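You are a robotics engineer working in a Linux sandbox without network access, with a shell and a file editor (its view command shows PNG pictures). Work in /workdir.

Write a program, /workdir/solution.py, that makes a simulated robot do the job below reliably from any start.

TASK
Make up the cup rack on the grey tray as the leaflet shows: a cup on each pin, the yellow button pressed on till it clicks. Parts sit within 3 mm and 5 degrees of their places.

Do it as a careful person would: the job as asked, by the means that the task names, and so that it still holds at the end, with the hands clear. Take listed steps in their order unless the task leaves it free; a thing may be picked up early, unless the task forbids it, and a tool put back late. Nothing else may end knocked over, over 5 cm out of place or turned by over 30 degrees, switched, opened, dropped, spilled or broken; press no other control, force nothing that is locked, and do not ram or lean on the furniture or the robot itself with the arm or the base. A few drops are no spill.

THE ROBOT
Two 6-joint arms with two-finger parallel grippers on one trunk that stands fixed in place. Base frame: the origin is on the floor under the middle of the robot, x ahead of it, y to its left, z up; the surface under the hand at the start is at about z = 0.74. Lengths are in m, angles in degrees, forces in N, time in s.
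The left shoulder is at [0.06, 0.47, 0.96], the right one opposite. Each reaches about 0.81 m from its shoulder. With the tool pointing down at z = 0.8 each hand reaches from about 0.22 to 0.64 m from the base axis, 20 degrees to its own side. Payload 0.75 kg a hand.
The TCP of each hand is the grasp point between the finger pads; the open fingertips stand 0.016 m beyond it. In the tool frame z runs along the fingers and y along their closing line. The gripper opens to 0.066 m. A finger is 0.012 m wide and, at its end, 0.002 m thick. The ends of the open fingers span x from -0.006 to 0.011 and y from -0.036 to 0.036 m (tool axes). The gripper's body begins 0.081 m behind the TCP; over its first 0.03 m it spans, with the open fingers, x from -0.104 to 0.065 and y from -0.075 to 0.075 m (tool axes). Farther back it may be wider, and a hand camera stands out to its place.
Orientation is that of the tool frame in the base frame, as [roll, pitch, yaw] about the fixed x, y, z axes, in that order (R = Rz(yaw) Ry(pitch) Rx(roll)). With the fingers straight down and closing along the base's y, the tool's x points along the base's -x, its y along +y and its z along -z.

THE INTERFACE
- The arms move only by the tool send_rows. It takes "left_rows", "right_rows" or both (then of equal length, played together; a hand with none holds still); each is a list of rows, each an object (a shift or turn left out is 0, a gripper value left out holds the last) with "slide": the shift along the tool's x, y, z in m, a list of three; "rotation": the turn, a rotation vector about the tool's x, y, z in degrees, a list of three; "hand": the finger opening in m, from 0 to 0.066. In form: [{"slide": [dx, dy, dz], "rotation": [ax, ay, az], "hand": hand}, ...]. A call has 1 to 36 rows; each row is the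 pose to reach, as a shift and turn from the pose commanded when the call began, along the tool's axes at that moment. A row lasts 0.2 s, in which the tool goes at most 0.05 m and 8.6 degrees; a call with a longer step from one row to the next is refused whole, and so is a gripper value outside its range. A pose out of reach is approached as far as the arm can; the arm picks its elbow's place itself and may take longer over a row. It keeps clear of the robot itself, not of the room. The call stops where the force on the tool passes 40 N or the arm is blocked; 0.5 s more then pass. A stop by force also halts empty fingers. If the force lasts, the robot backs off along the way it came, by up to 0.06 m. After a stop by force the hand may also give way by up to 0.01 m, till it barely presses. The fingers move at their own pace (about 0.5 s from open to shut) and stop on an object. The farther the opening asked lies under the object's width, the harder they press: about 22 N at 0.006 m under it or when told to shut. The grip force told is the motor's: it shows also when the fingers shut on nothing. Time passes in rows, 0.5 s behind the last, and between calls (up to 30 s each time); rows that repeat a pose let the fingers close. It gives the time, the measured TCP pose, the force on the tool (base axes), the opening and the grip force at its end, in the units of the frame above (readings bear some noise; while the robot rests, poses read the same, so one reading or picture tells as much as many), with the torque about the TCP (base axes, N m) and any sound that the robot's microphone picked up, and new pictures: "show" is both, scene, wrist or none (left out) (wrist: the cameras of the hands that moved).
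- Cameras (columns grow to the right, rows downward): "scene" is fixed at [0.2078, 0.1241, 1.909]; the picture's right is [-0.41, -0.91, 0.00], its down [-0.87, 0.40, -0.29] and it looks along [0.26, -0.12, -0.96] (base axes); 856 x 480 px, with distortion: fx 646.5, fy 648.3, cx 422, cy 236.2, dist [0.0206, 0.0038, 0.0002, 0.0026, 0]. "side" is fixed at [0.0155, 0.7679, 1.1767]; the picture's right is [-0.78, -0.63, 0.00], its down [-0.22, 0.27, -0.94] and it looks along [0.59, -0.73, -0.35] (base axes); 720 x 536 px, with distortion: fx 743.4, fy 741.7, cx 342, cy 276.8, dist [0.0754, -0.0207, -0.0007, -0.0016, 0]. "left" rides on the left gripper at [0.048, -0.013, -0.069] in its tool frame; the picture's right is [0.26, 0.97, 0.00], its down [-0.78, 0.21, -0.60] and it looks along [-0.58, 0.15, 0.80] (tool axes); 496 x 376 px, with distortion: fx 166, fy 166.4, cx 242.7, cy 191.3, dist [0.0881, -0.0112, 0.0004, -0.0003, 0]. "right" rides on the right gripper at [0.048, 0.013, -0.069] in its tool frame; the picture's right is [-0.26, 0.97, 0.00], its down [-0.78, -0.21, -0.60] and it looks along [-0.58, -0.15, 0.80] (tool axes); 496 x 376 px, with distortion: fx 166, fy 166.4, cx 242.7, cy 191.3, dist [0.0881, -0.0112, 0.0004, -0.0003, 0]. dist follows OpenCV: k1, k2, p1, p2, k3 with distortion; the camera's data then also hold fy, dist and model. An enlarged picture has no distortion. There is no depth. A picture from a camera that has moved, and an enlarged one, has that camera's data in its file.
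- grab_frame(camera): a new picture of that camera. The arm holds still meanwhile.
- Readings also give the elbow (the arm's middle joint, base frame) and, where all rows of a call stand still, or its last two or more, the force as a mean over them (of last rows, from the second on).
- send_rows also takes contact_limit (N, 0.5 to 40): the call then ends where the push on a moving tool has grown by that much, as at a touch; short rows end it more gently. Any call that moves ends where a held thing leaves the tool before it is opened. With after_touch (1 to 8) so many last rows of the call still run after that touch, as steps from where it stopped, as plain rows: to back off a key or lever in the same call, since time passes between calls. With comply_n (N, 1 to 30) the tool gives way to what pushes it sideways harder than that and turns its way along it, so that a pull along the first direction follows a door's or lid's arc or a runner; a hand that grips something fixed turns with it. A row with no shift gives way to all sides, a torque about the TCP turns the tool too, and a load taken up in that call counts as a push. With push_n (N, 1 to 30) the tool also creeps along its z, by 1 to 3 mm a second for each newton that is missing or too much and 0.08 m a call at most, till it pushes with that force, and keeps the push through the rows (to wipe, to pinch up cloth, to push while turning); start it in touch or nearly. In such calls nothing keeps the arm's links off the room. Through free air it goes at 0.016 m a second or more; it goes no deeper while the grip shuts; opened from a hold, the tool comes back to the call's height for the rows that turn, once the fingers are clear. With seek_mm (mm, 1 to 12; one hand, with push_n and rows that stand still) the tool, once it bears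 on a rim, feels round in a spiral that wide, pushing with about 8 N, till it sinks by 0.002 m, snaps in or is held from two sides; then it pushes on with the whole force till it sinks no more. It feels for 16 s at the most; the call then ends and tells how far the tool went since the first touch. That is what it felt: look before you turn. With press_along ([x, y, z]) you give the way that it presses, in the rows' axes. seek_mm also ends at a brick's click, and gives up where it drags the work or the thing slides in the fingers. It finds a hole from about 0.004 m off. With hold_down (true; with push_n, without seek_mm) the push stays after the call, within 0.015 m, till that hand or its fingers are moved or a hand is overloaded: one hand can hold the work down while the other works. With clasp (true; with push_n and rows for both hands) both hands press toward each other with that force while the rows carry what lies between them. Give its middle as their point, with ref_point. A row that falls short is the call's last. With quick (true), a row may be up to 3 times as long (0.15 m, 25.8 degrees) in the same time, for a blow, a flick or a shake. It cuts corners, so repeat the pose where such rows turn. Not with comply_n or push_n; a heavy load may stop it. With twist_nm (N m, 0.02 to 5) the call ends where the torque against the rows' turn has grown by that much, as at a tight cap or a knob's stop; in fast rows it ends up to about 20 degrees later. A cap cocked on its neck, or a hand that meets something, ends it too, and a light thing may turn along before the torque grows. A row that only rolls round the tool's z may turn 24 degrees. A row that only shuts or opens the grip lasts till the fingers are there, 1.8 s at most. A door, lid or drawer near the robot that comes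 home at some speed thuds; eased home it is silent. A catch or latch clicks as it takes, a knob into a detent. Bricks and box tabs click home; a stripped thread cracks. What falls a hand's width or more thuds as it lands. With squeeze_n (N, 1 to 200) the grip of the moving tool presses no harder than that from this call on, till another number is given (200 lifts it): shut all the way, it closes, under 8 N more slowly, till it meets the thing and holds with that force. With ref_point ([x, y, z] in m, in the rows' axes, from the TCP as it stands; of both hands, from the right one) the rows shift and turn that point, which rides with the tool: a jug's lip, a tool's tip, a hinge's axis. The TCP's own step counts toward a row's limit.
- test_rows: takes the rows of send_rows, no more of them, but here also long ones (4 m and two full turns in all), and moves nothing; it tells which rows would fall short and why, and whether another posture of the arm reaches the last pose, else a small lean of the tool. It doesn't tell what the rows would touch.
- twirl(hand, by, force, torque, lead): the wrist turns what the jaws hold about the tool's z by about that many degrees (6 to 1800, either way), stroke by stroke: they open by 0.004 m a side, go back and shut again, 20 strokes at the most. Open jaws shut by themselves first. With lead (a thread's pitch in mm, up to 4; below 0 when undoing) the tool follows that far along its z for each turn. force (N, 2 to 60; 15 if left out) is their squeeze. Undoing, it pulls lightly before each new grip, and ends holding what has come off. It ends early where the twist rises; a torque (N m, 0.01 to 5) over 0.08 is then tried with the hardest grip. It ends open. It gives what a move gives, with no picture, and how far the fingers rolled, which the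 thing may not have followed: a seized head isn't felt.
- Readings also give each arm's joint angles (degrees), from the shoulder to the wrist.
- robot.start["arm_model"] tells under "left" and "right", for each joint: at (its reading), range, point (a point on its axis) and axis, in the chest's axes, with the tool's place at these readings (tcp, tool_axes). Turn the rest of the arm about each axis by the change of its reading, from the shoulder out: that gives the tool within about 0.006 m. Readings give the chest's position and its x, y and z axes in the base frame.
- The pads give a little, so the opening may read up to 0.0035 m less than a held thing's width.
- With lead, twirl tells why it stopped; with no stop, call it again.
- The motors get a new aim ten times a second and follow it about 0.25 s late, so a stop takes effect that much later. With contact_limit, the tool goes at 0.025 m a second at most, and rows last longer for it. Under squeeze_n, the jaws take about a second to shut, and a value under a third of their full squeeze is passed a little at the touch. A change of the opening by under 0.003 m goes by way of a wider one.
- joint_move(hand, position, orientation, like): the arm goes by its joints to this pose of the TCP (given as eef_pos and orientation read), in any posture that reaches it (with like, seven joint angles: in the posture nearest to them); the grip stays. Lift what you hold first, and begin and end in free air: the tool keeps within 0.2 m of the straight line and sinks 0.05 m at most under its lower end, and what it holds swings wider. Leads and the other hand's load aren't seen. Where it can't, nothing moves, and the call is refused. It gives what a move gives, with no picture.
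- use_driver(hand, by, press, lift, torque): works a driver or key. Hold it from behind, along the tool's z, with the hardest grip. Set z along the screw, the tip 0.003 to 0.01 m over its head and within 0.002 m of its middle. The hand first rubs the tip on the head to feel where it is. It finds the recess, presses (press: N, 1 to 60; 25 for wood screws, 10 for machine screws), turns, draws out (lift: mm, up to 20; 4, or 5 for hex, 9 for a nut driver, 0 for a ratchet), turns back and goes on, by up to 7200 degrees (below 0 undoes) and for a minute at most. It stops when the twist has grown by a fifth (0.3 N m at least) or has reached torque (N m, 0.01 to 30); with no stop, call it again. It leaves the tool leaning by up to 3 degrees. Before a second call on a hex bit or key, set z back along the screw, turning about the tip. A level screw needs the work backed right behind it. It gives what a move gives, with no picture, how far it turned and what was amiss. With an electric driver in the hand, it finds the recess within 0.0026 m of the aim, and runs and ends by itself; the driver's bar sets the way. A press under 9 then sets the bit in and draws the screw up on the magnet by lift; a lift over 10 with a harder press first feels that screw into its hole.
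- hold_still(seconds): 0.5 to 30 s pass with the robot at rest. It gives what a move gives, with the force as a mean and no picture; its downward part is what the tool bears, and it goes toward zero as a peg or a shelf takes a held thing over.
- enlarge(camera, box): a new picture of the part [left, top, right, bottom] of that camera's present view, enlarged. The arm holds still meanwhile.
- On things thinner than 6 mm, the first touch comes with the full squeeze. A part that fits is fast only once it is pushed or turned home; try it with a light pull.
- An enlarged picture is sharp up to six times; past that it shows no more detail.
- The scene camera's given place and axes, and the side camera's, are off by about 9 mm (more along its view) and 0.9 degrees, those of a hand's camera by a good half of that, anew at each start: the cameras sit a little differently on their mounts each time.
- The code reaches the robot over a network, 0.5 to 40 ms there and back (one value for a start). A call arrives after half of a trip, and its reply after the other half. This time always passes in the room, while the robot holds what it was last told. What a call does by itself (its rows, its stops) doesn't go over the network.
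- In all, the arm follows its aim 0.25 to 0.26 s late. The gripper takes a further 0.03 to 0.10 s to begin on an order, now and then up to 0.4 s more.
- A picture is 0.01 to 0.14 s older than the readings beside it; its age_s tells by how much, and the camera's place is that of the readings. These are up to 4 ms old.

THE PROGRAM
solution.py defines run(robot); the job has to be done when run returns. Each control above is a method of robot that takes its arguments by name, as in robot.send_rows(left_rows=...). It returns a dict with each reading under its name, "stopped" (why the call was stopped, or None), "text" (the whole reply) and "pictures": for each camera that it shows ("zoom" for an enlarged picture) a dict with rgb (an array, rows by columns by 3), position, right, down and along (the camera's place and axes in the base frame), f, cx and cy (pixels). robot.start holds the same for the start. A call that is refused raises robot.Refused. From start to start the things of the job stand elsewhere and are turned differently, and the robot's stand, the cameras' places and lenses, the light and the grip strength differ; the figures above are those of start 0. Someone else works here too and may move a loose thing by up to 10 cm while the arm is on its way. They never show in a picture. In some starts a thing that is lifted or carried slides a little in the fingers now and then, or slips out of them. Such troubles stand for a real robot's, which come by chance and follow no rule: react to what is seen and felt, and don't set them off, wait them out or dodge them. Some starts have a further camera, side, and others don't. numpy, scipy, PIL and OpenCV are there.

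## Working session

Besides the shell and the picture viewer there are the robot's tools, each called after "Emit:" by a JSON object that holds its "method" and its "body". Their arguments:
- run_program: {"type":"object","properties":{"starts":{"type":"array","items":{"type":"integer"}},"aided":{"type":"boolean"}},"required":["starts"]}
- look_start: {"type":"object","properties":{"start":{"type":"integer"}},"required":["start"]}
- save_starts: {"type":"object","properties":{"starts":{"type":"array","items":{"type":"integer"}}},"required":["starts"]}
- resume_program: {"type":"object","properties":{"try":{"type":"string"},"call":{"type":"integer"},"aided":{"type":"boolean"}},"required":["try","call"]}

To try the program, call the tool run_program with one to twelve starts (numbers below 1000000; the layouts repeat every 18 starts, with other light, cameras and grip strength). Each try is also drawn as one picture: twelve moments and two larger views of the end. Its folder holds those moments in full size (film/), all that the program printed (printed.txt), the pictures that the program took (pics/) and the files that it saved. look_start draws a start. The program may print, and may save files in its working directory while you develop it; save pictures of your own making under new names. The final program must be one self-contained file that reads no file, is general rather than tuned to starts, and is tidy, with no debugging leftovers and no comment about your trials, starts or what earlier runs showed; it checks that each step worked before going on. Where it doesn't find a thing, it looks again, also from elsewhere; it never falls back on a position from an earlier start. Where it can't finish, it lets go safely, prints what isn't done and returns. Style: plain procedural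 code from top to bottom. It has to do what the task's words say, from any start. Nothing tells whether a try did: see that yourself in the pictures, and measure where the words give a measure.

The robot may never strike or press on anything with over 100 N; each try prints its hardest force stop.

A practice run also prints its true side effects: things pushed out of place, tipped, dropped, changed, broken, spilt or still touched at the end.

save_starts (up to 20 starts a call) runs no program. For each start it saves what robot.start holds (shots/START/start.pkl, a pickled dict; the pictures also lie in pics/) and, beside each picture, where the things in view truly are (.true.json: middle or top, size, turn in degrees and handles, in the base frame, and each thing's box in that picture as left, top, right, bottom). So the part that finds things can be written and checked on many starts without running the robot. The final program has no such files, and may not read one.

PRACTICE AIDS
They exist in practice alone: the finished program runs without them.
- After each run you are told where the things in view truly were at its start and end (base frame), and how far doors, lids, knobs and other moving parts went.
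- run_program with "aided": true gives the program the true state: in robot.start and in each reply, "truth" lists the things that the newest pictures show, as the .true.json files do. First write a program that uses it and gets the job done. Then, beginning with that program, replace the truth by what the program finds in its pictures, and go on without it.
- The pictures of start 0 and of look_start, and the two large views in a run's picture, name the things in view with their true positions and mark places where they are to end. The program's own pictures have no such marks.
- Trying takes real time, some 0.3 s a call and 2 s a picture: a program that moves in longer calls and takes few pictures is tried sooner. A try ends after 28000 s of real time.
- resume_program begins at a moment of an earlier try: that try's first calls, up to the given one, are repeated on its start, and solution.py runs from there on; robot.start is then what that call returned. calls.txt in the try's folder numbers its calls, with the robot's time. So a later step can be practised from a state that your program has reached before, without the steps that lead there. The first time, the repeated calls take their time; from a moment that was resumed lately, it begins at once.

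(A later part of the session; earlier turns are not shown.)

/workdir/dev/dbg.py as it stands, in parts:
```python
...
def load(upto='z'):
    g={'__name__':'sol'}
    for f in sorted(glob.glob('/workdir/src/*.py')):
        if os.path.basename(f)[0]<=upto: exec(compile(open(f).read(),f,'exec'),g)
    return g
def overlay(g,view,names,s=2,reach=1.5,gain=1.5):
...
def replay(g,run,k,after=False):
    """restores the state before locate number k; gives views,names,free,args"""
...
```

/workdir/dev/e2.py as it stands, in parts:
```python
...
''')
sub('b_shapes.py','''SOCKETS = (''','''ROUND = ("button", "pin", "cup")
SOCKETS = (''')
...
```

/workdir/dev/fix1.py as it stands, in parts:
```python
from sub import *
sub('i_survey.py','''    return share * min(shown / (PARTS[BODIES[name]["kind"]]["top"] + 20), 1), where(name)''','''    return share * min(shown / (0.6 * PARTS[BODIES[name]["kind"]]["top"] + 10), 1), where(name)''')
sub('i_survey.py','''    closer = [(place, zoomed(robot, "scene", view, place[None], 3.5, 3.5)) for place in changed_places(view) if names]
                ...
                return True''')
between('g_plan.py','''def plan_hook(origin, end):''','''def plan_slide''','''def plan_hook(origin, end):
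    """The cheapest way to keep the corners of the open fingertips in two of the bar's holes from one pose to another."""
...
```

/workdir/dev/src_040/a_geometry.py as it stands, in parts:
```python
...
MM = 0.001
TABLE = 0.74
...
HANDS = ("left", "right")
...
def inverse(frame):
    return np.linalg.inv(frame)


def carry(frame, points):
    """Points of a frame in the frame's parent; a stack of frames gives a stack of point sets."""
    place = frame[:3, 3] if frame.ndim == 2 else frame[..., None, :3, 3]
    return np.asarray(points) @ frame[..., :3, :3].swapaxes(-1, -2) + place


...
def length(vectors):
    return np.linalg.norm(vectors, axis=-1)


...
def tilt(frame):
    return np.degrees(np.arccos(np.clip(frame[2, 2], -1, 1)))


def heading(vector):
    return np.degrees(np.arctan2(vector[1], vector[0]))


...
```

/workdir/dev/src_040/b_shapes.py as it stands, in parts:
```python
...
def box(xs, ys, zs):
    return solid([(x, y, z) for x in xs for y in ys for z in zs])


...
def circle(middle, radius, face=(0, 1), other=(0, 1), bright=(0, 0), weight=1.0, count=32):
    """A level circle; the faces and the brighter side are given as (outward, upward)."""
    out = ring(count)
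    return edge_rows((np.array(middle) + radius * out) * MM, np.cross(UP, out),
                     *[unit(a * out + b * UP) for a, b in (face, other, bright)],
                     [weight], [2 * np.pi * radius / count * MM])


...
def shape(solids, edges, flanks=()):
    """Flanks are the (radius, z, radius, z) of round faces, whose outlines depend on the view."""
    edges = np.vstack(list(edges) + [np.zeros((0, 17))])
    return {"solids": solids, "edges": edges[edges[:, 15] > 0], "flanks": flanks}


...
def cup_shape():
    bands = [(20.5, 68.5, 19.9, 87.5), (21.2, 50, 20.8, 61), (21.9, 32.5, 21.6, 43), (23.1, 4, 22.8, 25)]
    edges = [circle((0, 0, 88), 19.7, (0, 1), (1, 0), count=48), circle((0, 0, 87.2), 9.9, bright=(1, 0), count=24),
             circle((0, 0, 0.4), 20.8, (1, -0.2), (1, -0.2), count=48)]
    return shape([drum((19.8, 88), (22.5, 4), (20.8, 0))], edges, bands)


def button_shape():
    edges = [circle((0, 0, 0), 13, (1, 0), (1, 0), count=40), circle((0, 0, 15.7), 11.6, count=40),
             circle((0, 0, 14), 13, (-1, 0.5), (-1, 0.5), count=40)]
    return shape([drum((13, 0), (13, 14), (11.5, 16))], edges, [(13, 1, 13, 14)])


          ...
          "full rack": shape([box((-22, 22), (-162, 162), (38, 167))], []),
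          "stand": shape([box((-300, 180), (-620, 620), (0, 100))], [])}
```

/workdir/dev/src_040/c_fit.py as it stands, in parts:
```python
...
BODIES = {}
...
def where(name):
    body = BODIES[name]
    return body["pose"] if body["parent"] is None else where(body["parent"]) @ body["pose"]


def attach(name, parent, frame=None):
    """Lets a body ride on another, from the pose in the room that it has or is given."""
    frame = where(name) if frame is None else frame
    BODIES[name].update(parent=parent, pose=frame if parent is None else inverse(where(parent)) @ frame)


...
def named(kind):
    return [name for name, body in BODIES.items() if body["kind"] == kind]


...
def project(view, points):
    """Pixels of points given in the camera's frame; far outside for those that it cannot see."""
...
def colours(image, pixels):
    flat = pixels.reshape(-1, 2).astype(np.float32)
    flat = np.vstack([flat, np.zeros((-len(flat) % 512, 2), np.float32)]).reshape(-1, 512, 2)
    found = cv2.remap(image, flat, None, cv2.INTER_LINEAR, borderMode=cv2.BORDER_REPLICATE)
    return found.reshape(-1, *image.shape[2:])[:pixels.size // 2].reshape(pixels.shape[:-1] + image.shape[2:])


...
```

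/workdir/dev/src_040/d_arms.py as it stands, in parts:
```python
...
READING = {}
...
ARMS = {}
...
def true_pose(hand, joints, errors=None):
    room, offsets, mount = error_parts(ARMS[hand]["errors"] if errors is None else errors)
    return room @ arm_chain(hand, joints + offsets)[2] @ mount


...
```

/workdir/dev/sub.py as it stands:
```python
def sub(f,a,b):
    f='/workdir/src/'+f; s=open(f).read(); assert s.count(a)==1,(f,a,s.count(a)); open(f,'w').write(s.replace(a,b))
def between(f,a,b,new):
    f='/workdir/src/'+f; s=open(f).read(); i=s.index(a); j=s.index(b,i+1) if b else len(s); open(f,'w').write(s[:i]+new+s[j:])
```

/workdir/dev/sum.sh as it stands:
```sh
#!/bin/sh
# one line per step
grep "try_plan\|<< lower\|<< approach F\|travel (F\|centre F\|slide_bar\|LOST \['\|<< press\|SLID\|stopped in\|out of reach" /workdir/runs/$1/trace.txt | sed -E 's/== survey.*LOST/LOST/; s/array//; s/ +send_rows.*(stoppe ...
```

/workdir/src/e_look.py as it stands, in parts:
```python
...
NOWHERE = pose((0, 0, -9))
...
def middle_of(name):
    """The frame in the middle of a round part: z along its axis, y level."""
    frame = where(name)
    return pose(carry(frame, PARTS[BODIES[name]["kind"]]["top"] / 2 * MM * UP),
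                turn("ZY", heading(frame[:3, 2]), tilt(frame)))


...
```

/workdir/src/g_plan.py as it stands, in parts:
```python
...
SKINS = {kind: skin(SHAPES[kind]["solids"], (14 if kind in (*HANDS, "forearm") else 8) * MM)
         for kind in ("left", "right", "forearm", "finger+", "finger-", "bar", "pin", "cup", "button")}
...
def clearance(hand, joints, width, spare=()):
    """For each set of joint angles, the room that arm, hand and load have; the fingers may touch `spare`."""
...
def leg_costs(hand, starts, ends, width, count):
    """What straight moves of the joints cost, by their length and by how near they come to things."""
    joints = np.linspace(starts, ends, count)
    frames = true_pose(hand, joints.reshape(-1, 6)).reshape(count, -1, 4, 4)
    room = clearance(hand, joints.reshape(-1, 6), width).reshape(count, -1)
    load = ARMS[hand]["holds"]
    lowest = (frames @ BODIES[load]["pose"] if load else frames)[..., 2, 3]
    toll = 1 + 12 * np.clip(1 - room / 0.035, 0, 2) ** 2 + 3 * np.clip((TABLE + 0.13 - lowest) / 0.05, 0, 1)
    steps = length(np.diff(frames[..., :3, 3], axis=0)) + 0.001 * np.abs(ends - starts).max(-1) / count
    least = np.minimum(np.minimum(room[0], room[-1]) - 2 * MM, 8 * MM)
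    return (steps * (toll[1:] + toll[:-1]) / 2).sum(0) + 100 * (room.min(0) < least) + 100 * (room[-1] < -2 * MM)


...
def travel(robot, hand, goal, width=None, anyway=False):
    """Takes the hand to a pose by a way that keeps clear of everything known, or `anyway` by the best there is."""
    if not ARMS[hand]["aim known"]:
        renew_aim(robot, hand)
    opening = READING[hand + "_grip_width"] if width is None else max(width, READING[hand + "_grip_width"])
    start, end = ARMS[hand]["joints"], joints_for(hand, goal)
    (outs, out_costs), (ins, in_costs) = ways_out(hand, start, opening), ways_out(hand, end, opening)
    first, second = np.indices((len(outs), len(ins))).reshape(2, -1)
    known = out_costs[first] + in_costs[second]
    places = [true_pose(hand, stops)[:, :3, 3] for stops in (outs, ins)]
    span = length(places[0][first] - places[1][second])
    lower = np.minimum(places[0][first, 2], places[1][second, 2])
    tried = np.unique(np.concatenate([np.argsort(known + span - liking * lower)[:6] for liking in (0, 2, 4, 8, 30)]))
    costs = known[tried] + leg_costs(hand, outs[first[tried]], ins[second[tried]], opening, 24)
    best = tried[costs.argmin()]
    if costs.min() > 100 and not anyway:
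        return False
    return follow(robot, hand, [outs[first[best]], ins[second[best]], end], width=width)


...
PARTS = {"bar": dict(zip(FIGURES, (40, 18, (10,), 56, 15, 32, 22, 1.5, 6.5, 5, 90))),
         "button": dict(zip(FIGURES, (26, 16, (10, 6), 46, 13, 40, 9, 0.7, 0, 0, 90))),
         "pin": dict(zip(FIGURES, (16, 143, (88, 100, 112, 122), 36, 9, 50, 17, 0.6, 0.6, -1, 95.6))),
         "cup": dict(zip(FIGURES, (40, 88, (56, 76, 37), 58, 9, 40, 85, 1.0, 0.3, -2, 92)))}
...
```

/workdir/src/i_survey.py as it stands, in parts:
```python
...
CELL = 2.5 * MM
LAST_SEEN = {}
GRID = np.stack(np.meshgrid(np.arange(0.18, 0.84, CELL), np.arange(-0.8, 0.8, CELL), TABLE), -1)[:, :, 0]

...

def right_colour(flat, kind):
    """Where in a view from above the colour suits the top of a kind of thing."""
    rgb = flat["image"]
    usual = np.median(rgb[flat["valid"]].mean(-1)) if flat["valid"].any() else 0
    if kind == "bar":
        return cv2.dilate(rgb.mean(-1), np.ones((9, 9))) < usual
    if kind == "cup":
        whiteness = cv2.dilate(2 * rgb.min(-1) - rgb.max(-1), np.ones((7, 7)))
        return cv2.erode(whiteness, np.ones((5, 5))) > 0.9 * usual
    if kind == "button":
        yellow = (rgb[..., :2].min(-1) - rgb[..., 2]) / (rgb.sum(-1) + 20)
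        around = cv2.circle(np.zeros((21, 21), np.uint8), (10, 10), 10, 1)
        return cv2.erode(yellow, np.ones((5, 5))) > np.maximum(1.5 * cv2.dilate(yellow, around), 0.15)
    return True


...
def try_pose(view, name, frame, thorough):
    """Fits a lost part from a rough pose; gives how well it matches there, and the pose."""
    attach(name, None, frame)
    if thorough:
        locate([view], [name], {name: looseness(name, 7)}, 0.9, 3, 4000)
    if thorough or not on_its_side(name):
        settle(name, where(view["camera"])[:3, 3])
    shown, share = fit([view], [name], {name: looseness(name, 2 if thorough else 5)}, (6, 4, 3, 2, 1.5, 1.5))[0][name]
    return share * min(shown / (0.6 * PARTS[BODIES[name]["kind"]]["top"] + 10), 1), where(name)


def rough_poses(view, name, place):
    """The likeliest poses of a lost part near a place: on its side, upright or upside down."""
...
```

```bash
cd /workdir; sh dev/sum.sh 044_start217; grep "try_pose\|changed_pl" runs/044_start217/trace.txt | cut -c1-170 | head -20
```

```text
[7 c8 8.2 right pin 3 h88 l55 seat bar [ 0. 140. 1.] | lower (True, ([ 1.1, -0.4, -0.3, -0.1, -0.8])) | (True, 'pin 3') | 
[24 c55 0.5 right pin 3 h88 l20 seat bar [0. 0. 1.] | SLID pin 3 True [-0.6 0. -2.7 0. 0.2] | lower (True, ([ 0.4, -0.2, -0.9, -0. , -0.2])) | (True, 'pin 3') | 
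[41 c98 0.6 right pin 4 h88 l20 seat bar [ 0. 70. 1.] | lower (True, ([ 0.2, 0.1, -0.8, 0.5, -0.5])) | (True, 'pin 4') | 
[54 c145 0.5 right pin 1 h88 l20 seat bar [ 0. 140. 1.] | lower (True, ([ 0.4, 0.5, -1. , 1.1, -0.7])) | (True, 'pin 1') | 
[69 c190 0.6 right cup 5 h56 l20 seat pin 2 [ 0. 0. 58.] | lower (True, ([ 0.1, -0.4, 4.8, -0. , -0.4])) | (True, 'cup 5') | 

[0 c2 110s] << changed_places [[0.4350000000000002, -0.4925000000000066], [0.21750000000000003, -0.5600000000000052], [0.49250000000000027, -0.3100000000000105], [0.50000
[1 c6 120s] << try_pose pin 3 0.83 [ 186.7 -547.   757.4] az -25 tilt 95 from [ 186.4 -545.5  760.9] az -25 tilt 96
[2 c6 120s] << try_pose pin 3 0.83 [ 186.7 -547.   757.4] az -25 tilt 95 from [ 186.4 -545.5  760.9] az -25 tilt 96
[3 c6 121s] << try_pose pin 3 0.00 [    0.     0. -9000.] az 0 tilt 0 from [ 292.1 -588.8  760.4] az 158 tilt 95
[4 c6 121s] << try_pose pin 3 0.00 [    0.     0. -9000.] az 0 tilt 0 from [ 468.9 -420.7  783.5] az 142 tilt 0
[5 c6 121s] << try_pose pin 3 0.00 [    0.     0. -9000.] az 0 tilt 0 from [ 157.2 -528.7  759.7] az -27 tilt 95
[6 c6 121s] << try_pose pin 3 0.00 [    0.     0. -9000.] az 0 tilt 0 from [ 289.  -595.8  760.6] az 153 tilt 96
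```

View /workdir/runs/044_start217/film.png

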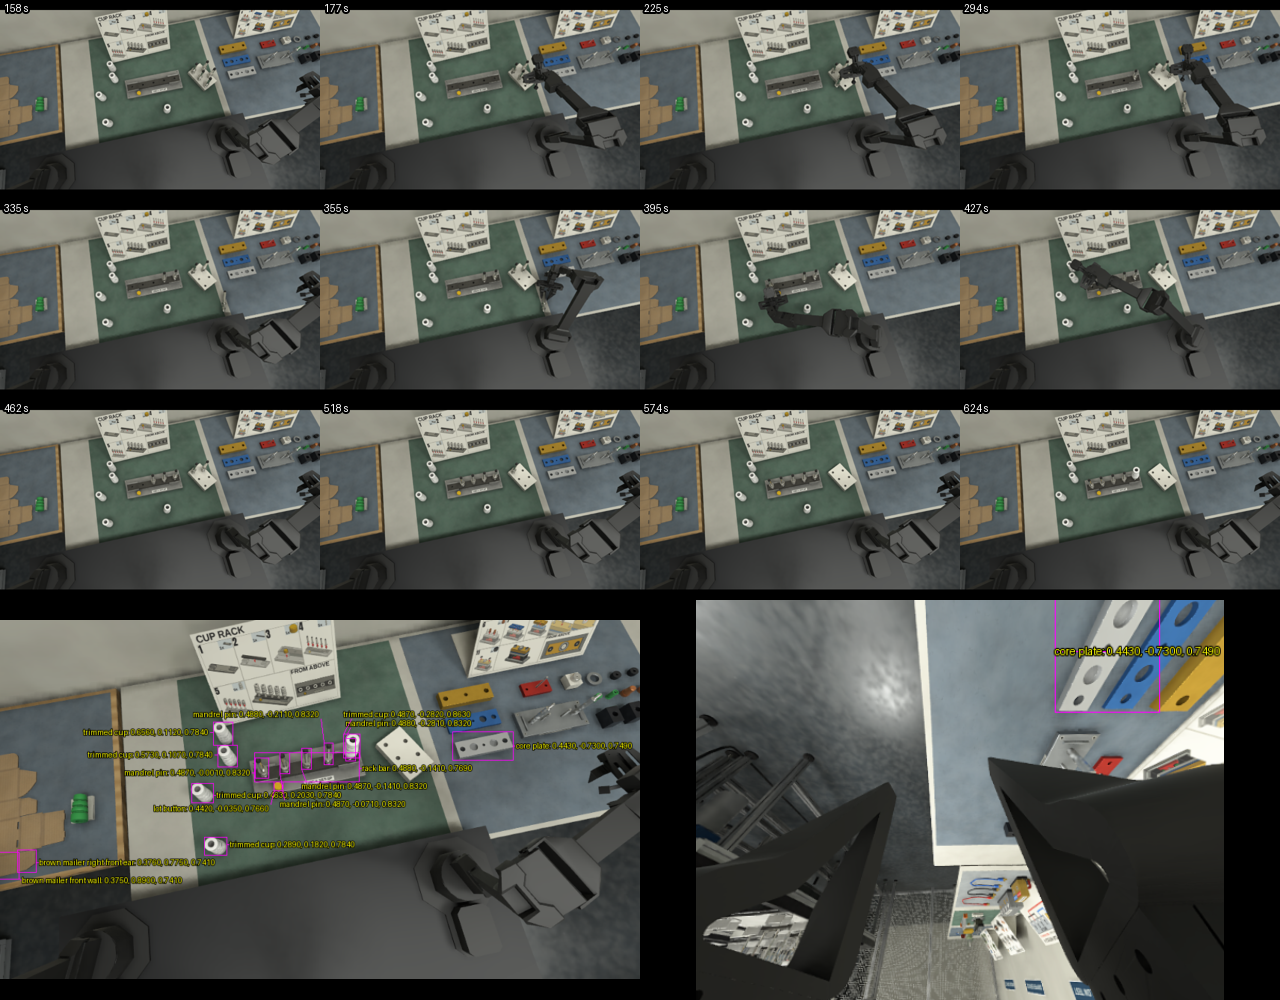

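```bash
cd /workdir && echo '["040_start217",17,[1.5,1.3,1.7]]' > dev/case.json; echo 6 > dev/steps
```

```text
(no output)
```

Emit:
{"method": "resume_program", "body": {"try": "040_start217", "call": 50}}

```text
start 217: the program ran to its end; ended at 282 s after 77 calls; force stops 0; side effects: none; picture: runs/045_start217/film.png
truly, at the start (base frame, m): rack bar middle [0.628, -0.213, 0.749], turned -96.0 degrees; mandrel pin middle [0.4, -0.465, 0.824], turned -64.0 degrees; trimmed cup middle [0.573, 0.107, 0.784], turned 28.0 degrees; mandrel pin middle [0.453, -0.438, 0.824], turned -64.0 degrees; trimmed cup middle [0.299, -0.189, 0.784], turned 160.0 degrees; mandrel pin middle [0.507, -0.411, 0.824], turned -64.0 degrees; trimmed cup middle [0.289, 0.182, 0.784], turned -46.0 degrees; mandrel pin middle [0.453, -0.505, 0.824], turned -64.0 degrees; trimmed cup middle [0.463, 0.203, 0.784], turned -133.0 degrees; mandrel pin middle [0.507, -0.478, 0.824], turned -64.0 degrees; trimmed cup middle [0.656, 0.112, 0.784], turned -98.0 degrees; lot button middle [0.332, -0.333, 0.748], turned 128.0 degrees; grey set-up tray middle [0.488, -0.14, 0.761], turned -90.0 degrees; pin block middle [0.467, -0.465, 0.755], turned -64.0 degrees; core plate middle [0.443, -0.73, 0.749], turned -90.0 degrees
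truly, at the end (base frame, m): rack bar middle [0.488, -0.141, 0.769], turned -90.0 degrees; mandrel pin middle [0.4, -0.465, 0.824], turned -64.0 degrees; trimmed cup middle [0.573, 0.107, 0.784], turned 28.0 degrees; mandrel pin middle [0.453, -0.438, 0.824], turned -64.0 degrees; trimmed cup middle [0.299, -0.189, 0.784], turned 160.0 degrees; mandrel pin middle [0.507, -0.411, 0.824], turned -64.0 degrees; trimmed cup middle [0.289, 0.182, 0.784], turned -46.0 degrees; mandrel pin middle [0.453, -0.505, 0.824], turned -64.0 degrees; trimmed cup middle [0.463, 0.203, 0.784], turned -133.0 degrees; mandrel pin middle [0.507, -0.478, 0.824], turned -64.0 degrees; trimmed cup middle [0.656, 0.112, 0.784], turned -98.0 degrees; lot button middle [0.145, -0.216, 0.748], turned -10.0 degrees; brown mailer right front ear middle [0.376, 0.775, 0.741], turned to -0.0 degrees (shut 90.0, open 0.0); core plate middle [0.443, -0.73, 0.749], turned -90.0 degrees; brown mailer front wall middle [0.375, 0.89, 0.741], turned to 0.0 degrees (shut 90.0, open 0.0)
truly, parts that move: brown mailer right front ear turns from 90 (shut) to 0 (open) degrees: -0 at the start, -0 to -0 on the way, -0 at the end; brown mailer front wall turns from 90 (shut) to 0 (open) degrees: 0 at the start, 0 to 0 on the way, 0 at the end; brown mailer right inner wall turns from 90 (shut) to 0 (open) degrees: 0 at the start, 0 to 0 on the way, 0 at the end
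['button', 'pin', 'cup']
```

```bash
cd /workdir; sh dev/sum.sh 045_start217; grep "try_pose\|changed_pl" runs/045_start217/trace.txt | grep -v "9000" | cut -c1-170 | head -20
```

```text
[1 c4 2.3 right button h10 l5 seat tray [-46.2 105. 18. ] | 
[4 c16 DROP at [ 366.6 -236. 997.5] | travel (False, 'right') | (False, 'button') | 
[11 c26 22.9 right button h6 l139 seat None [350. -8. 752.8] | 
[14 c38 DROP at [ 364.6 -189.8 992.6] | travel (False, 'right') | (False, 'button') | 
[21 c48 12.0 right button h10 l55 seat None [270. 0. 740.] | 
[24 c60 DROP at [ 292.6 -113.2 969. ] | travel (False, 'right') | (False, 'button') | 
[31 c69 11.7 right button h10 l51 seat None [270. 0. 740.] | approach False | (False, 'button') | 

[4 c22 124s] << changed_places [[0.36500000000000016, -0.2350000000000121], [0.3075000000000001, -0.3475000000000097]]
[5 c24 129s] << try_pose button 0.91 [ 365.5 -235.7  756. ] az -125 tilt 180 from [ 365.6 -235.6  756. ] az -120 tilt 180
[6 c24 129s] << try_pose button 0.68 [ 414.5 -224.9  765.5] az 179 tilt 93 from [ 417.7 -226.6  752.8] az 178 tilt 90
[7 c24 130s] << try_pose button 0.72 [ 366.2 -235.9  740. ] az 131 tilt 0 from [ 366.2 -235.9  740. ] az 135 tilt 0
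[8 c24 130s] << try_pose button 0.69 [ 414.5 -224.6  765.5] az -179 tilt 93 from [ 417.6 -226.   752.8] az -176 tilt 90
[9 c24 130s] << try_pose button 0.71 [ 366.2 -235.9  740. ] az 146 tilt 0 from [ 366.2 -235.9  740. ] az 141 tilt 0
[10 c24 130s] << try_pose button 0.62 [ 392.6 -327.8  764.3] az -2 tilt 84 from [ 394.9 -330.7  752.7] az -0 tilt 90
[14 c44 268s] << changed_places [[0.3075000000000001, -0.3475000000000097], [0.3850000000000002, -0.1825000000000132]]
[15 c46 273s] << try_pose button 0.95 [ 375.4 -182.4  753. ] az -18 tilt 90 from [ 375.5 -182.5  752.8] az -18 tilt 90
[16 c46 273s] << try_pose button 0.94 [ 375.5 -182.4  753. ] az -19 tilt 90 from [ 375.7 -182.3  752.7] az -20 tilt 90
[17 c46 273s] << try_pose button 0.88 [ 390.3 -187.1  753. ] az 163 tilt 90 from [ 390.4 -187.1  752.6] az 163 tilt 89
[18 c46 273s] << try_pose button 0.88 [ 390.3 -187.1  753. ] az 163 tilt 90 from [ 390.4 -187.1  752.6] az 164 tilt 89
[19 c46 273s] << try_pose button 0.88 [ 390.1 -187.1  752.6] az 163 tilt 87 from [ 390.3 -187.4  752.6] az 161 tilt 89
[20 c46 273s] << try_pose button 0.88 [ 390.1 -187.2  752.6] az 163 tilt 87 from [ 390.2 -187.8  752.6] az 159 tilt 89
[24 c66 315s] << changed_places [[0.3075000000000001, -0.3475000000000097]]
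[25 c67 318s] << try_pose button 0.36 [ 394.8 -329.4  762.7] az -3 tilt 120 from [ 395.  -330.5  752.7] az -3 tilt 90
[26 c67 318s] << try_pose button 0.61 [ 392.8 -327.7  764.1] az -4 tilt 84 from [ 394.9 -330.2  752.7] az -5 tilt 90
[27 c67 319s] << try_pose button 0.60 [ 407.7 -237.1  769.5] az -120 tilt 180 from [ 407.5 -250.4  769.5] az -114 tilt 180
[29 c67 319s] << try_pose button 0.30 [ 416.4 -339.   766.5] az 91 tilt 90 from [ 412.3 -342.   752.8] az 90 tilt 90
[30 c67 319s] << try_pose button 0.28 [ 390.3 -325.2  763. ] az -25 tilt 117 from [ 392.5 -326.   752.7] az -27 tilt 90
```

```bash
cd /workdir/dev && cat > t34.py <<'EOF'
from dbg import *
import time
g=load('z'); globals().update({k:v for k,v in g.items() if k!='__name__'})
# carrying heights as recorded
for run in sys.argv[1:]:
    B,A,F=pickle.load(open(f'/workdir/runs/{run}/end.pkl','rb')); S=pickle.load(open(f'/workdir/runs/{run}/states.pkl','rb')); out=''
    for i,s in enumerate(S[:-1]):
        h=[h for h in HANDS if s[2][h]['holds']]
        if h and not any(S[i-1][2][x]['holds'] for x in HANDS):
            h=h[0]; nxt=[t for t in S[i+1:] if t[4][0]!=s[4][0] or t[2][h]['joints'].tolist()!=s[2][h]['joints'].tolist()][0]
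            BODIES.clear(); BODIES.update(s[1]); ARMS.clear(); ARMS.update(s[2]); name=ARMS[h]['holds']; READING[h+'_grip_width']=PARTS[BODIES[name]['kind']]['width']*MM; ARMS[h]['aim known']=True
            got=[]; g['follow']=lambda r,h,path,**k: got.append(path)
            t=time.time(); travel(None,h,true_pose(h,nxt[2][h]['joints']))
            if not got: out+=' %s:none'%name; continue
            st=np.array([ARMS[h]['joints'],*got[0]]); J=np.vstack([np.linspace(a,b,12) for a,b in zip(st,st[1:])]); z=(true_pose(h,J)@BODIES[name]['pose'])[:,2,3]-TABLE
            room=clearance(h,J[12:24],READING[h+'_grip_width'])
            out+=' %s:%d/%d/%d(r%d)'%(name[0],z[12]*1e3,z.max()*1e3,z[23]*1e3,room.min()*1e3)
    print(run,out,flush=True)
EOF
timeout 500 python3 t34.py 040_start217 040_start209 040_start215
```

```text
040_start217  b:237/237/229(r45) b:242/250/241(r45) p:264/264/252(r45) p:261/263/257(r45) p:262/267/255(r45) p:262/271/271(r45) p:261/277/255(r45) c:41/221/221(r35) c:194/194/194(r28) c:38/38/22(r19) c:197/197/189(r25) c:197/197/188(r24) c:193/193/192(r28)
040_start209  b:242/242/231(r45) b:238/253/253(r45) p:97/97/59(r21) p:261/264/261(r45) p:262/266/260(r45) p:260/264/257(r45) p:260/265/259(r45) c:236/241/232(r45) c:238/238/225(r45) c:198/198/189(r24) c:240/255/255(r45) c:242/258/255(r45) c:241/257/257(r45)
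040_start215  b:239/239/231(r45) b:240/240/223(r45) b:239/252/252(r45) p:252/259/229(r45) p:253/267/267(r45) p:259/261/259(r45) p:222/228/228(r45) p:257/263/263(r45) p:89/89/61(r23) c:198/198/185(r21) c:240/260/260(r45) c:235/235/224(r45) c:239/260/260(r45) c:242/259/249(r45)
```

```bash
cd /workdir/dev && python3 - <<'EOF'
from sub import *
sub('g_plan.py','''    tried = np.unique(np.concatenate([np.argsort(known + span - liking * lower)[:6] for liking in (0, 2, 4, 8, 30)]))
''','''    levels = TABLE + np.arange(0, 0.37, 0.04)
    tried = np.unique(np.argsort(known + span + 500 * np.clip(levels[:, None] - lower, 0, None))[:, :4])
''')
sub('g_plan.py','''np.clip(1 - room / 0.035, 0, 2) ** 2''','''np.clip(1 - room / 0.045, 0, 2) ** 2''')
EOF
timeout 500 python3 t34.py 040_start217 040_start209 040_start215
```

```text
040_start217  b:152/152/144(r45) b:117/157/156(r45) p:139/141/127(r30) p:176/181/172(r34) p:222/227/215(r45) p:222/225/186(r38) p:221/235/215(r45) c:241/241/221(r45) c:194/229/229(r45) c:153/153/137(r45) c:237/237/224(r45) c:197/223/223(r45) c:233/233/227(r45)
040_start209  b:242/242/186(r45) b:198/198/168(r45) p:137/138/134(r45) p:221/222/221(r45) p:222/225/220(r45) p:220/228/217(r45) p:220/223/219(r45) c:236/241/232(r45) c:153/153/140(r45) c:238/238/224(r45) c:200/255/255(r45) c:242/248/215(r45) c:201/217/217(r44)
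040_start215  b:154/154/106(r45) b:155/155/138(r45) b:154/167/167(r45) p:167/167/144(r45) p:168/168/142(r45) p:134/137/134(r45) p:137/137/103(r45) p:172/178/178(r40) p:129/136/136(r45) c:238/238/220(r45) c:240/240/220(r45) c:235/235/224(r45) c:239/239/220(r45) c:202/213/209(r42)
```

```bash
cd /workdir/dev && python3 - <<'EOF'
from sub import *
sub('i_survey.py','''def right_colour(flat, kind):''','''def yellowness(rgb):
    return (rgb[..., :2].min(-1) - rgb[..., 2]) / (rgb.sum(-1) + 20)


def right_colour(flat, kind):''')
sub('i_survey.py','''        yellow = (rgb[..., :2].min(-1) - rgb[..., 2]) / (rgb.sum(-1) + 20)
''','''        yellow = yellowness(rgb)
''')
sub('i_survey.py','''    return share * min(shown / (0.6 * PARTS[BODIES[name]["kind"]]["top"] + 10), 1), where(name)
''','''    if name == "button":
        pixels = project(view, carry(inverse(where(view["camera"])) @ where(name), SKINS[name]))
        share *= np.median(yellowness(colours(view["image"], pixels))) > 0.12
    return share * min(shown / (0.6 * PARTS[BODIES[name]["kind"]]["top"] + 10), 1), where(name)
''')
sub('i_survey.py','np.arange(0.18, 0.84, CELL)','np.arange(0.1, 0.84, CELL)')
sub('b_shapes.py','''shape([box((-300, 180), (-620, 620), (0, 100))], [])}''','''shape([box((-300, 180), (side * 350, side * 620), (0, 100)) for side in (1, -1)], [])}''')
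EOF
cat > t35.py <<'EOF'
from dbg import *
g=load('z'); globals().update({k:v for k,v in g.items() if k!='__name__'})
for k in (5,6,7,15,17,26,27):
    V,names,free,a,kw=replay(g,'045_start217',k,True); view=V[0]; name='button'
    pixels = project(view, carry(inverse(where(view["camera"])) @ where(name), SKINS[name]))
    print(k,where(name)[:3,3],np.percentile(yellowness(colours(view["image"], pixels)),(25,50,75)))
EOF
python3 t35.py; python3 pv.py 045_start217 L5 L15 L31
```

```text
5 [ 0.37 -0.24  0.76] [0.22 0.27 0.31]
6 [ 0.42 -0.23  0.75] [-0.  0.  0.]
7 [ 0.37 -0.24  0.74] [0.21 0.27 0.3 ]
15 [ 0.38 -0.18  0.75] [0.2  0.29 0.31]
17 [ 0.39 -0.19  0.75] [0.2  0.29 0.3 ]
26 [ 0.4  -0.33  0.75] [-0.01  0.    0.  ]
27 [ 0.41 -0.24  0.77] [-0.  0.  0.]
[11, 22, 30]
```

View /workdir/dev/a.png

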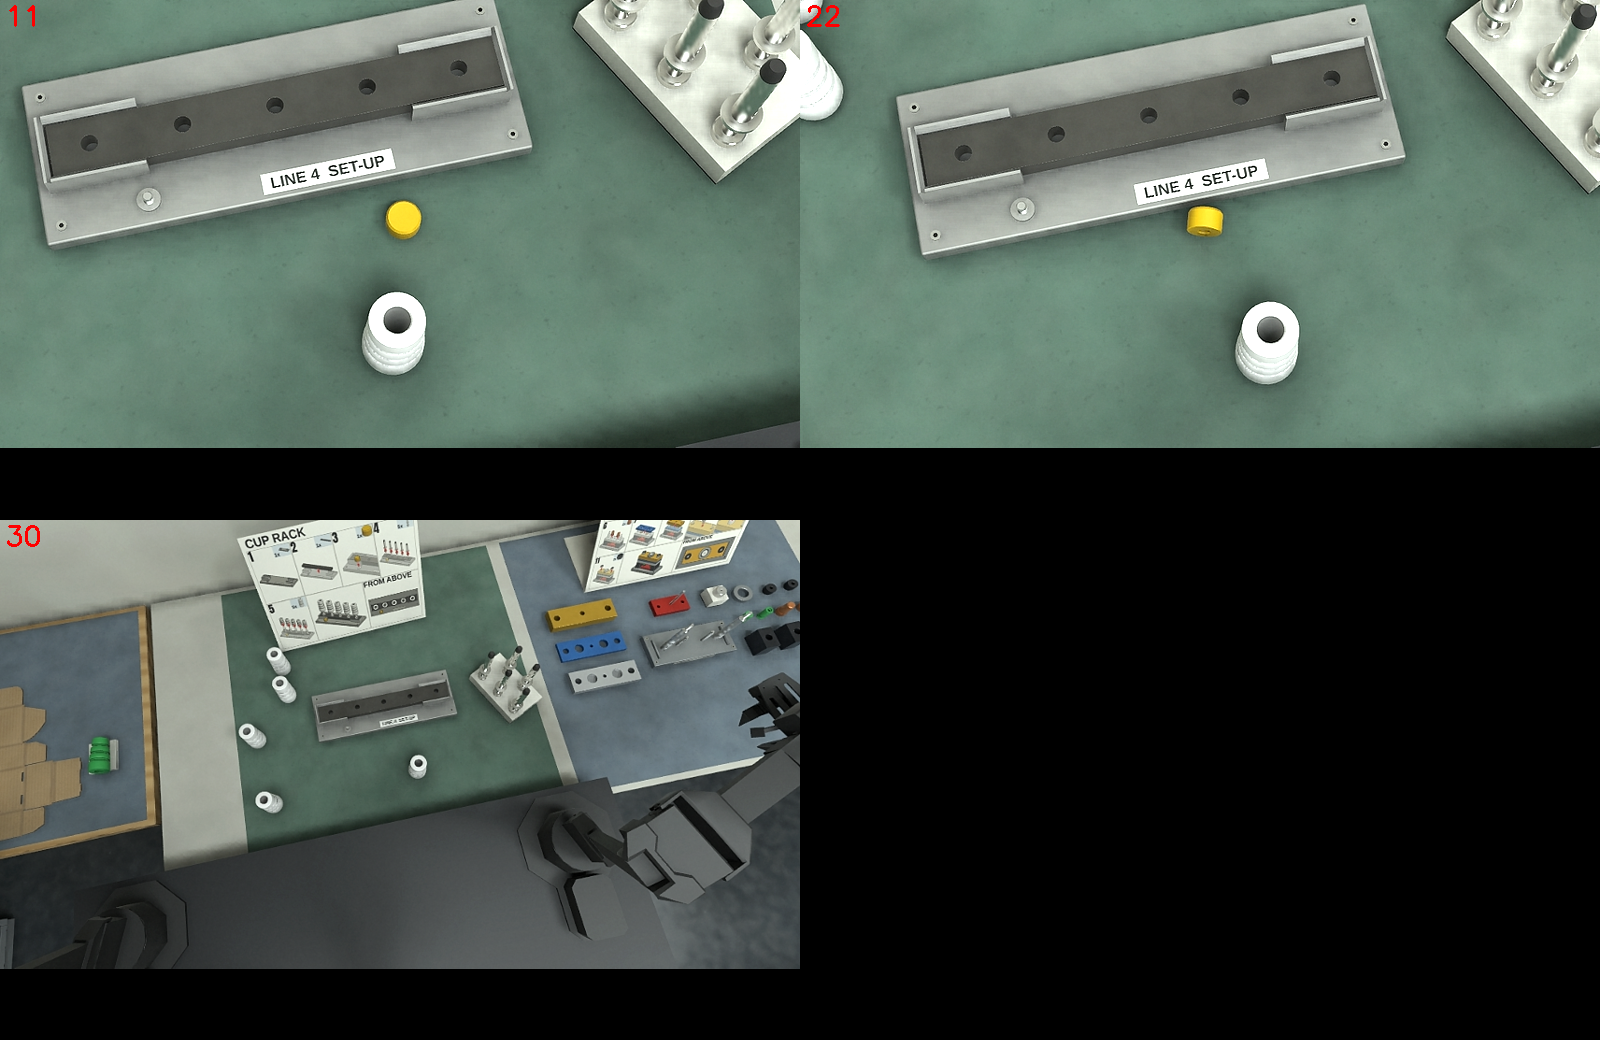

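```bash
cd /workdir/dev && python3 - <<'EOF'
from sub import *
sub('i_survey.py','np.arange(0.1, 0.84, CELL)','np.arange(0.18, 0.84, CELL)')
sub('b_shapes.py','''shape([box((-300, 180), (side * 350, side * 620), (0, 100)) for side in (1, -1)], [])}''','''shape([box((-300, 180), (-620, 620), (0, 100))], [])}''')
EOF
cat > t36.py <<'EOF'
from dbg import *
g=load('z'); globals().update({k:v for k,v in g.items() if k!='__name__'})
I=[]
def crop(run,k,name,vi=-1,h=40,ov=True):
    V,names,free,a,kw=replay(g,run,k,True); view=V[vi]; c=project(view,carry(inverse(where(view['camera'])),middle_of(name)[:3,3][None]))[0]
    for o in (0,1):
        s=200//h; im=overlay(g,view,[name]*o,s); x,y=((c-h)*s).astype(int).clip(0); im=im[y:y+2*h*s,x:x+2*h*s]; I.append(cv2.resize(im,(400,400)))
crop('045_start217',15,'button',h=25); 
S=pickle.load(open('/workdir/runs/045_start217/states.pkl','rb')); print([(s[0],s[4][:2],len(s[3])) for s in S if 21<=s[0]<=24])
crop('045_start217',23,'button',h=100)
S=pickle.load(open('/workdir/runs/039_start118/states.pkl','rb')); print([(s[0],s[4][:2],len(s[3])) for s in S if 173<=s[0]<=186])
crop('039_start118',174,'cup 2',h=66); crop('039_start118',182,'cup 2',h=200)
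cv2.imwrite('a.png',np.vstack([np.hstack(I[:4]),np.hstack(I[4:])]))
EOF
python3 t36.py
```

```text
[(21, ['tray', 'leaflet'], 1), (22, ['tray', 'bar'], 2), (23, ['tray', 'bar'], 2), (24, ['button'], 1)]
[(173, ['cup 2'], 1), (174, ['cup 2'], 1), (175, ['cup 2'], 1), (176, ['cup 2'], 1), (177, ['cup 2'], 1), (178, ['cup 2'], 1), (179, ['cup 2'], 1), (180, ['tray', 'leaflet'], 1), (181, ['cup 2'], 2), (182, ['cup 2'], 2), (183, ['cup 2'], 1), (184, ['cup 2'], 2), (185, ['tray', 'block'], 2), (186, ['cup 2'], 2)]
```

View /workdir/dev/a.png

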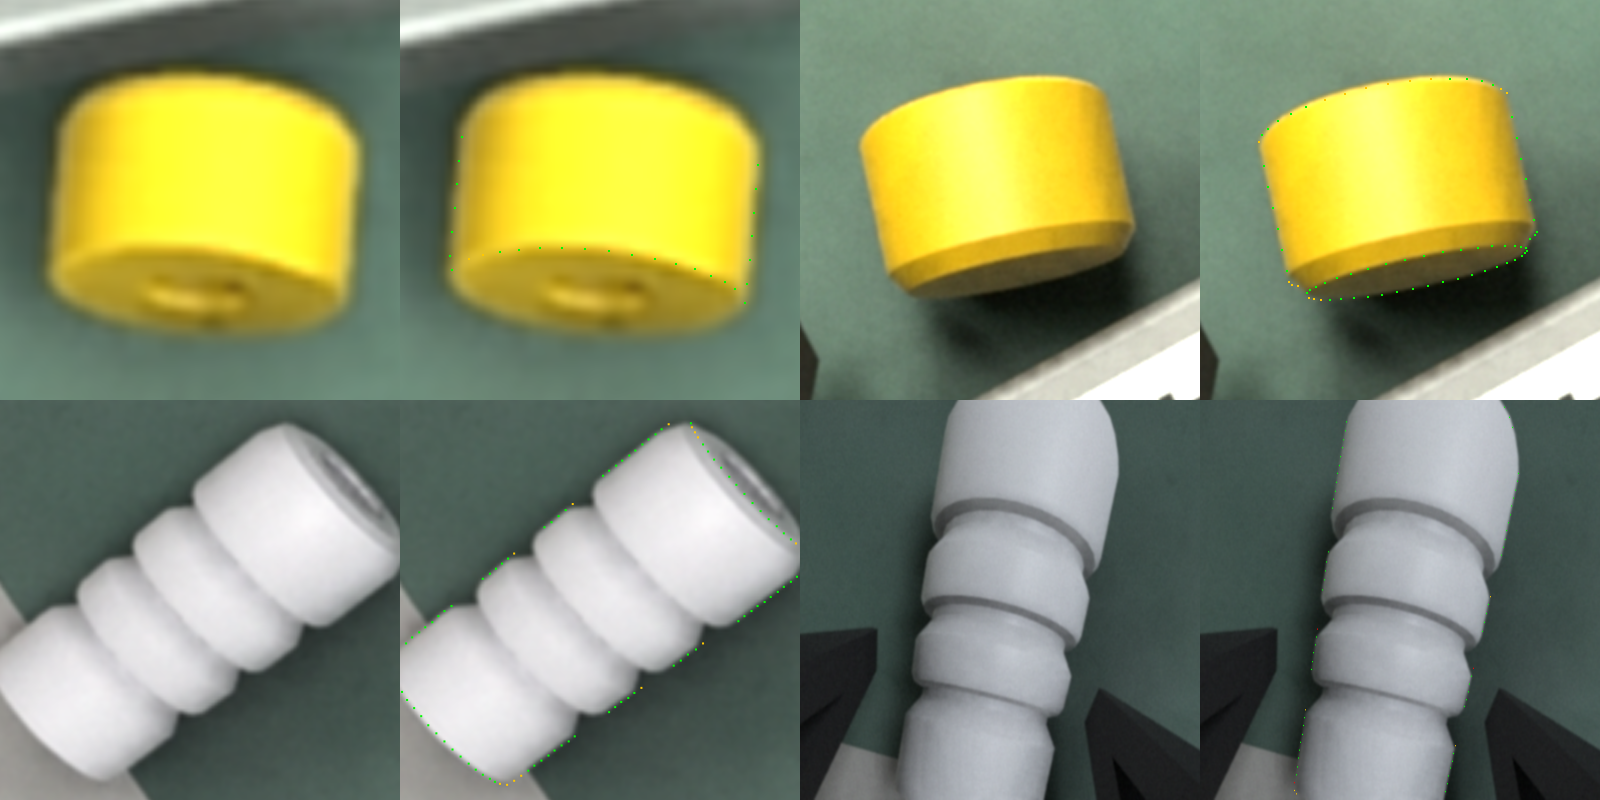

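```bash
cd /workdir/dev && python3 - <<'EOF'
from sub import *
sub('b_shapes.py','''             circle((0, 0, 0.4), 20.8, (1, -0.2), (1, -0.2), count=48)]''','''             circle((0, 0, 0.4), 20.8, (1, -0.2), (0, -1), count=48), circle((0, 0, 0), 11.5, (0, -1), (0, -1), count=24)]''')
sub('b_shapes.py','''    edges = [circle((0, 0, 0), 13, (1, 0), (1, 0), count=40), circle((0, 0, 15.7), 11.6, count=40),
             circle((0, 0, 14), 13, (-1, 0.5), (-1, 0.5), count=40)]''','''    edges = [circle((0, 0, 0), 13, (1, 0), (0, -1), count=40), circle((0, 0, 15.7), 11.6, count=40),
             circle((0, 0, 14), 13, (-1, 0.5), (-1, 0.5), count=40),
             circle((0, 0, 0), 4.8, (0, -1), (0, -1), weight=2.5, count=16)]''')
EOF
cat > t37.py <<'EOF'
from dbg import *
g=load('z'); globals().update({k:v for k,v in g.items() if k!='__name__'})
def go(run,k,name):
    V,names,free,a,kw=replay(g,run,k,True); close=V[0]
    if name=='cup':
        name=min(named('cup'),key=lambda n: length(project(close,carry(inverse(where(close['camera'])),where(n)[:3,3][None]))[0]-close['size']/2))
    place=np.r_[middle_of(name)[:2,3],TABLE]+(0.005,-0.008,0); print(run,k,name,'tilt %.0f az %.0f'%(tilt(where(name)),heading(where(name)[:3,2]))); attach(name,None,NOWHERE)
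    rough=sorted([try_pose(close,name,s,False) for s in rough_poses(close,name,place)],key=lambda e:-e[0])
    print('   ',' | '.join('%.2f>%.2f t%.0f az%.0f'%(s,r[0],tilt(r[1]),heading(r[1][:3,2])) for s,f in rough[:9] for r in [try_pose(close,name,f,True)]))
go('045_start217',7,'button'); go('045_start217',15,'button'); go('045_start217',7,'cup'); go('039_start118',174,'cup 2'); go('038_start123',2,'cup 3')
EOF
python3 t37.py
```

```text
045_start217 7 button tilt 0 az 135
    0.73>0.72 t0 az131 | 0.58>0.53 t90 az-45 | 0.57>0.58 t90 az-36 | 0.56>0.55 t90 az-19 | 0.54>0.55 t87 az-71 | 0.53>0.53 t87 az-74 | 0.51>0.48 t90 az-100 | 0.50>0.50 t180 az166 | 0.47>0.47 t90 az17
045_start217 15 button tilt 90 az -18
    0.90>0.88 t90 az163 | 0.90>0.88 t90 az163 | 0.89>0.88 t90 az163 | 0.74>0.73 t90 az-18 | 0.72>0.71 t90 az-102 | 0.72>0.72 t90 az-18 | 0.69>0.72 t90 az-102 | 0.60>0.62 t90 az72 | 0.59>0.55 t90 az80
045_start217 7 cup 5 tilt 0 az 37
    0.83>0.85 t0 az42 | 0.52>0.52 t180 az-34 | 0.42>0.41 t92 az162 | 0.42>0.41 t92 az-10 | 0.40>0.43 t92 az163 | 0.39>0.42 t92 az-14 | 0.38>0.37 t92 az-29 | 0.38>0.37 t92 az151 | 0.37>0.37 t92 az149
039_start118 174 cup 2 tilt 89 az 93
    0.71>0.65 t91 az93 | 0.71>0.65 t91 az93 | 0.71>0.65 t91 az93 | 0.57>0.56 t92 az-91 | 0.56>0.56 t92 az-91 | 0.56>0.56 t92 az-91 | 0.54>0.53 t92 az-89 | 0.51>0.51 t92 az-81 | 0.44>0.65 t91 az93
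038_start123 2 cup 3 tilt 91 az -28
    0.61>0.60 t92 az-28 | 0.59>0.60 t92 az-28 | 0.59>0.60 t92 az-28 | 0.56>0.55 t92 az156 | 0.56>0.55 t92 az156 | 0.55>0.55 t92 az156 | 0.51>0.51 t92 az146 | 0.43>0.56 t92 az-27 | 0.37>0.37 t0 az-19
```

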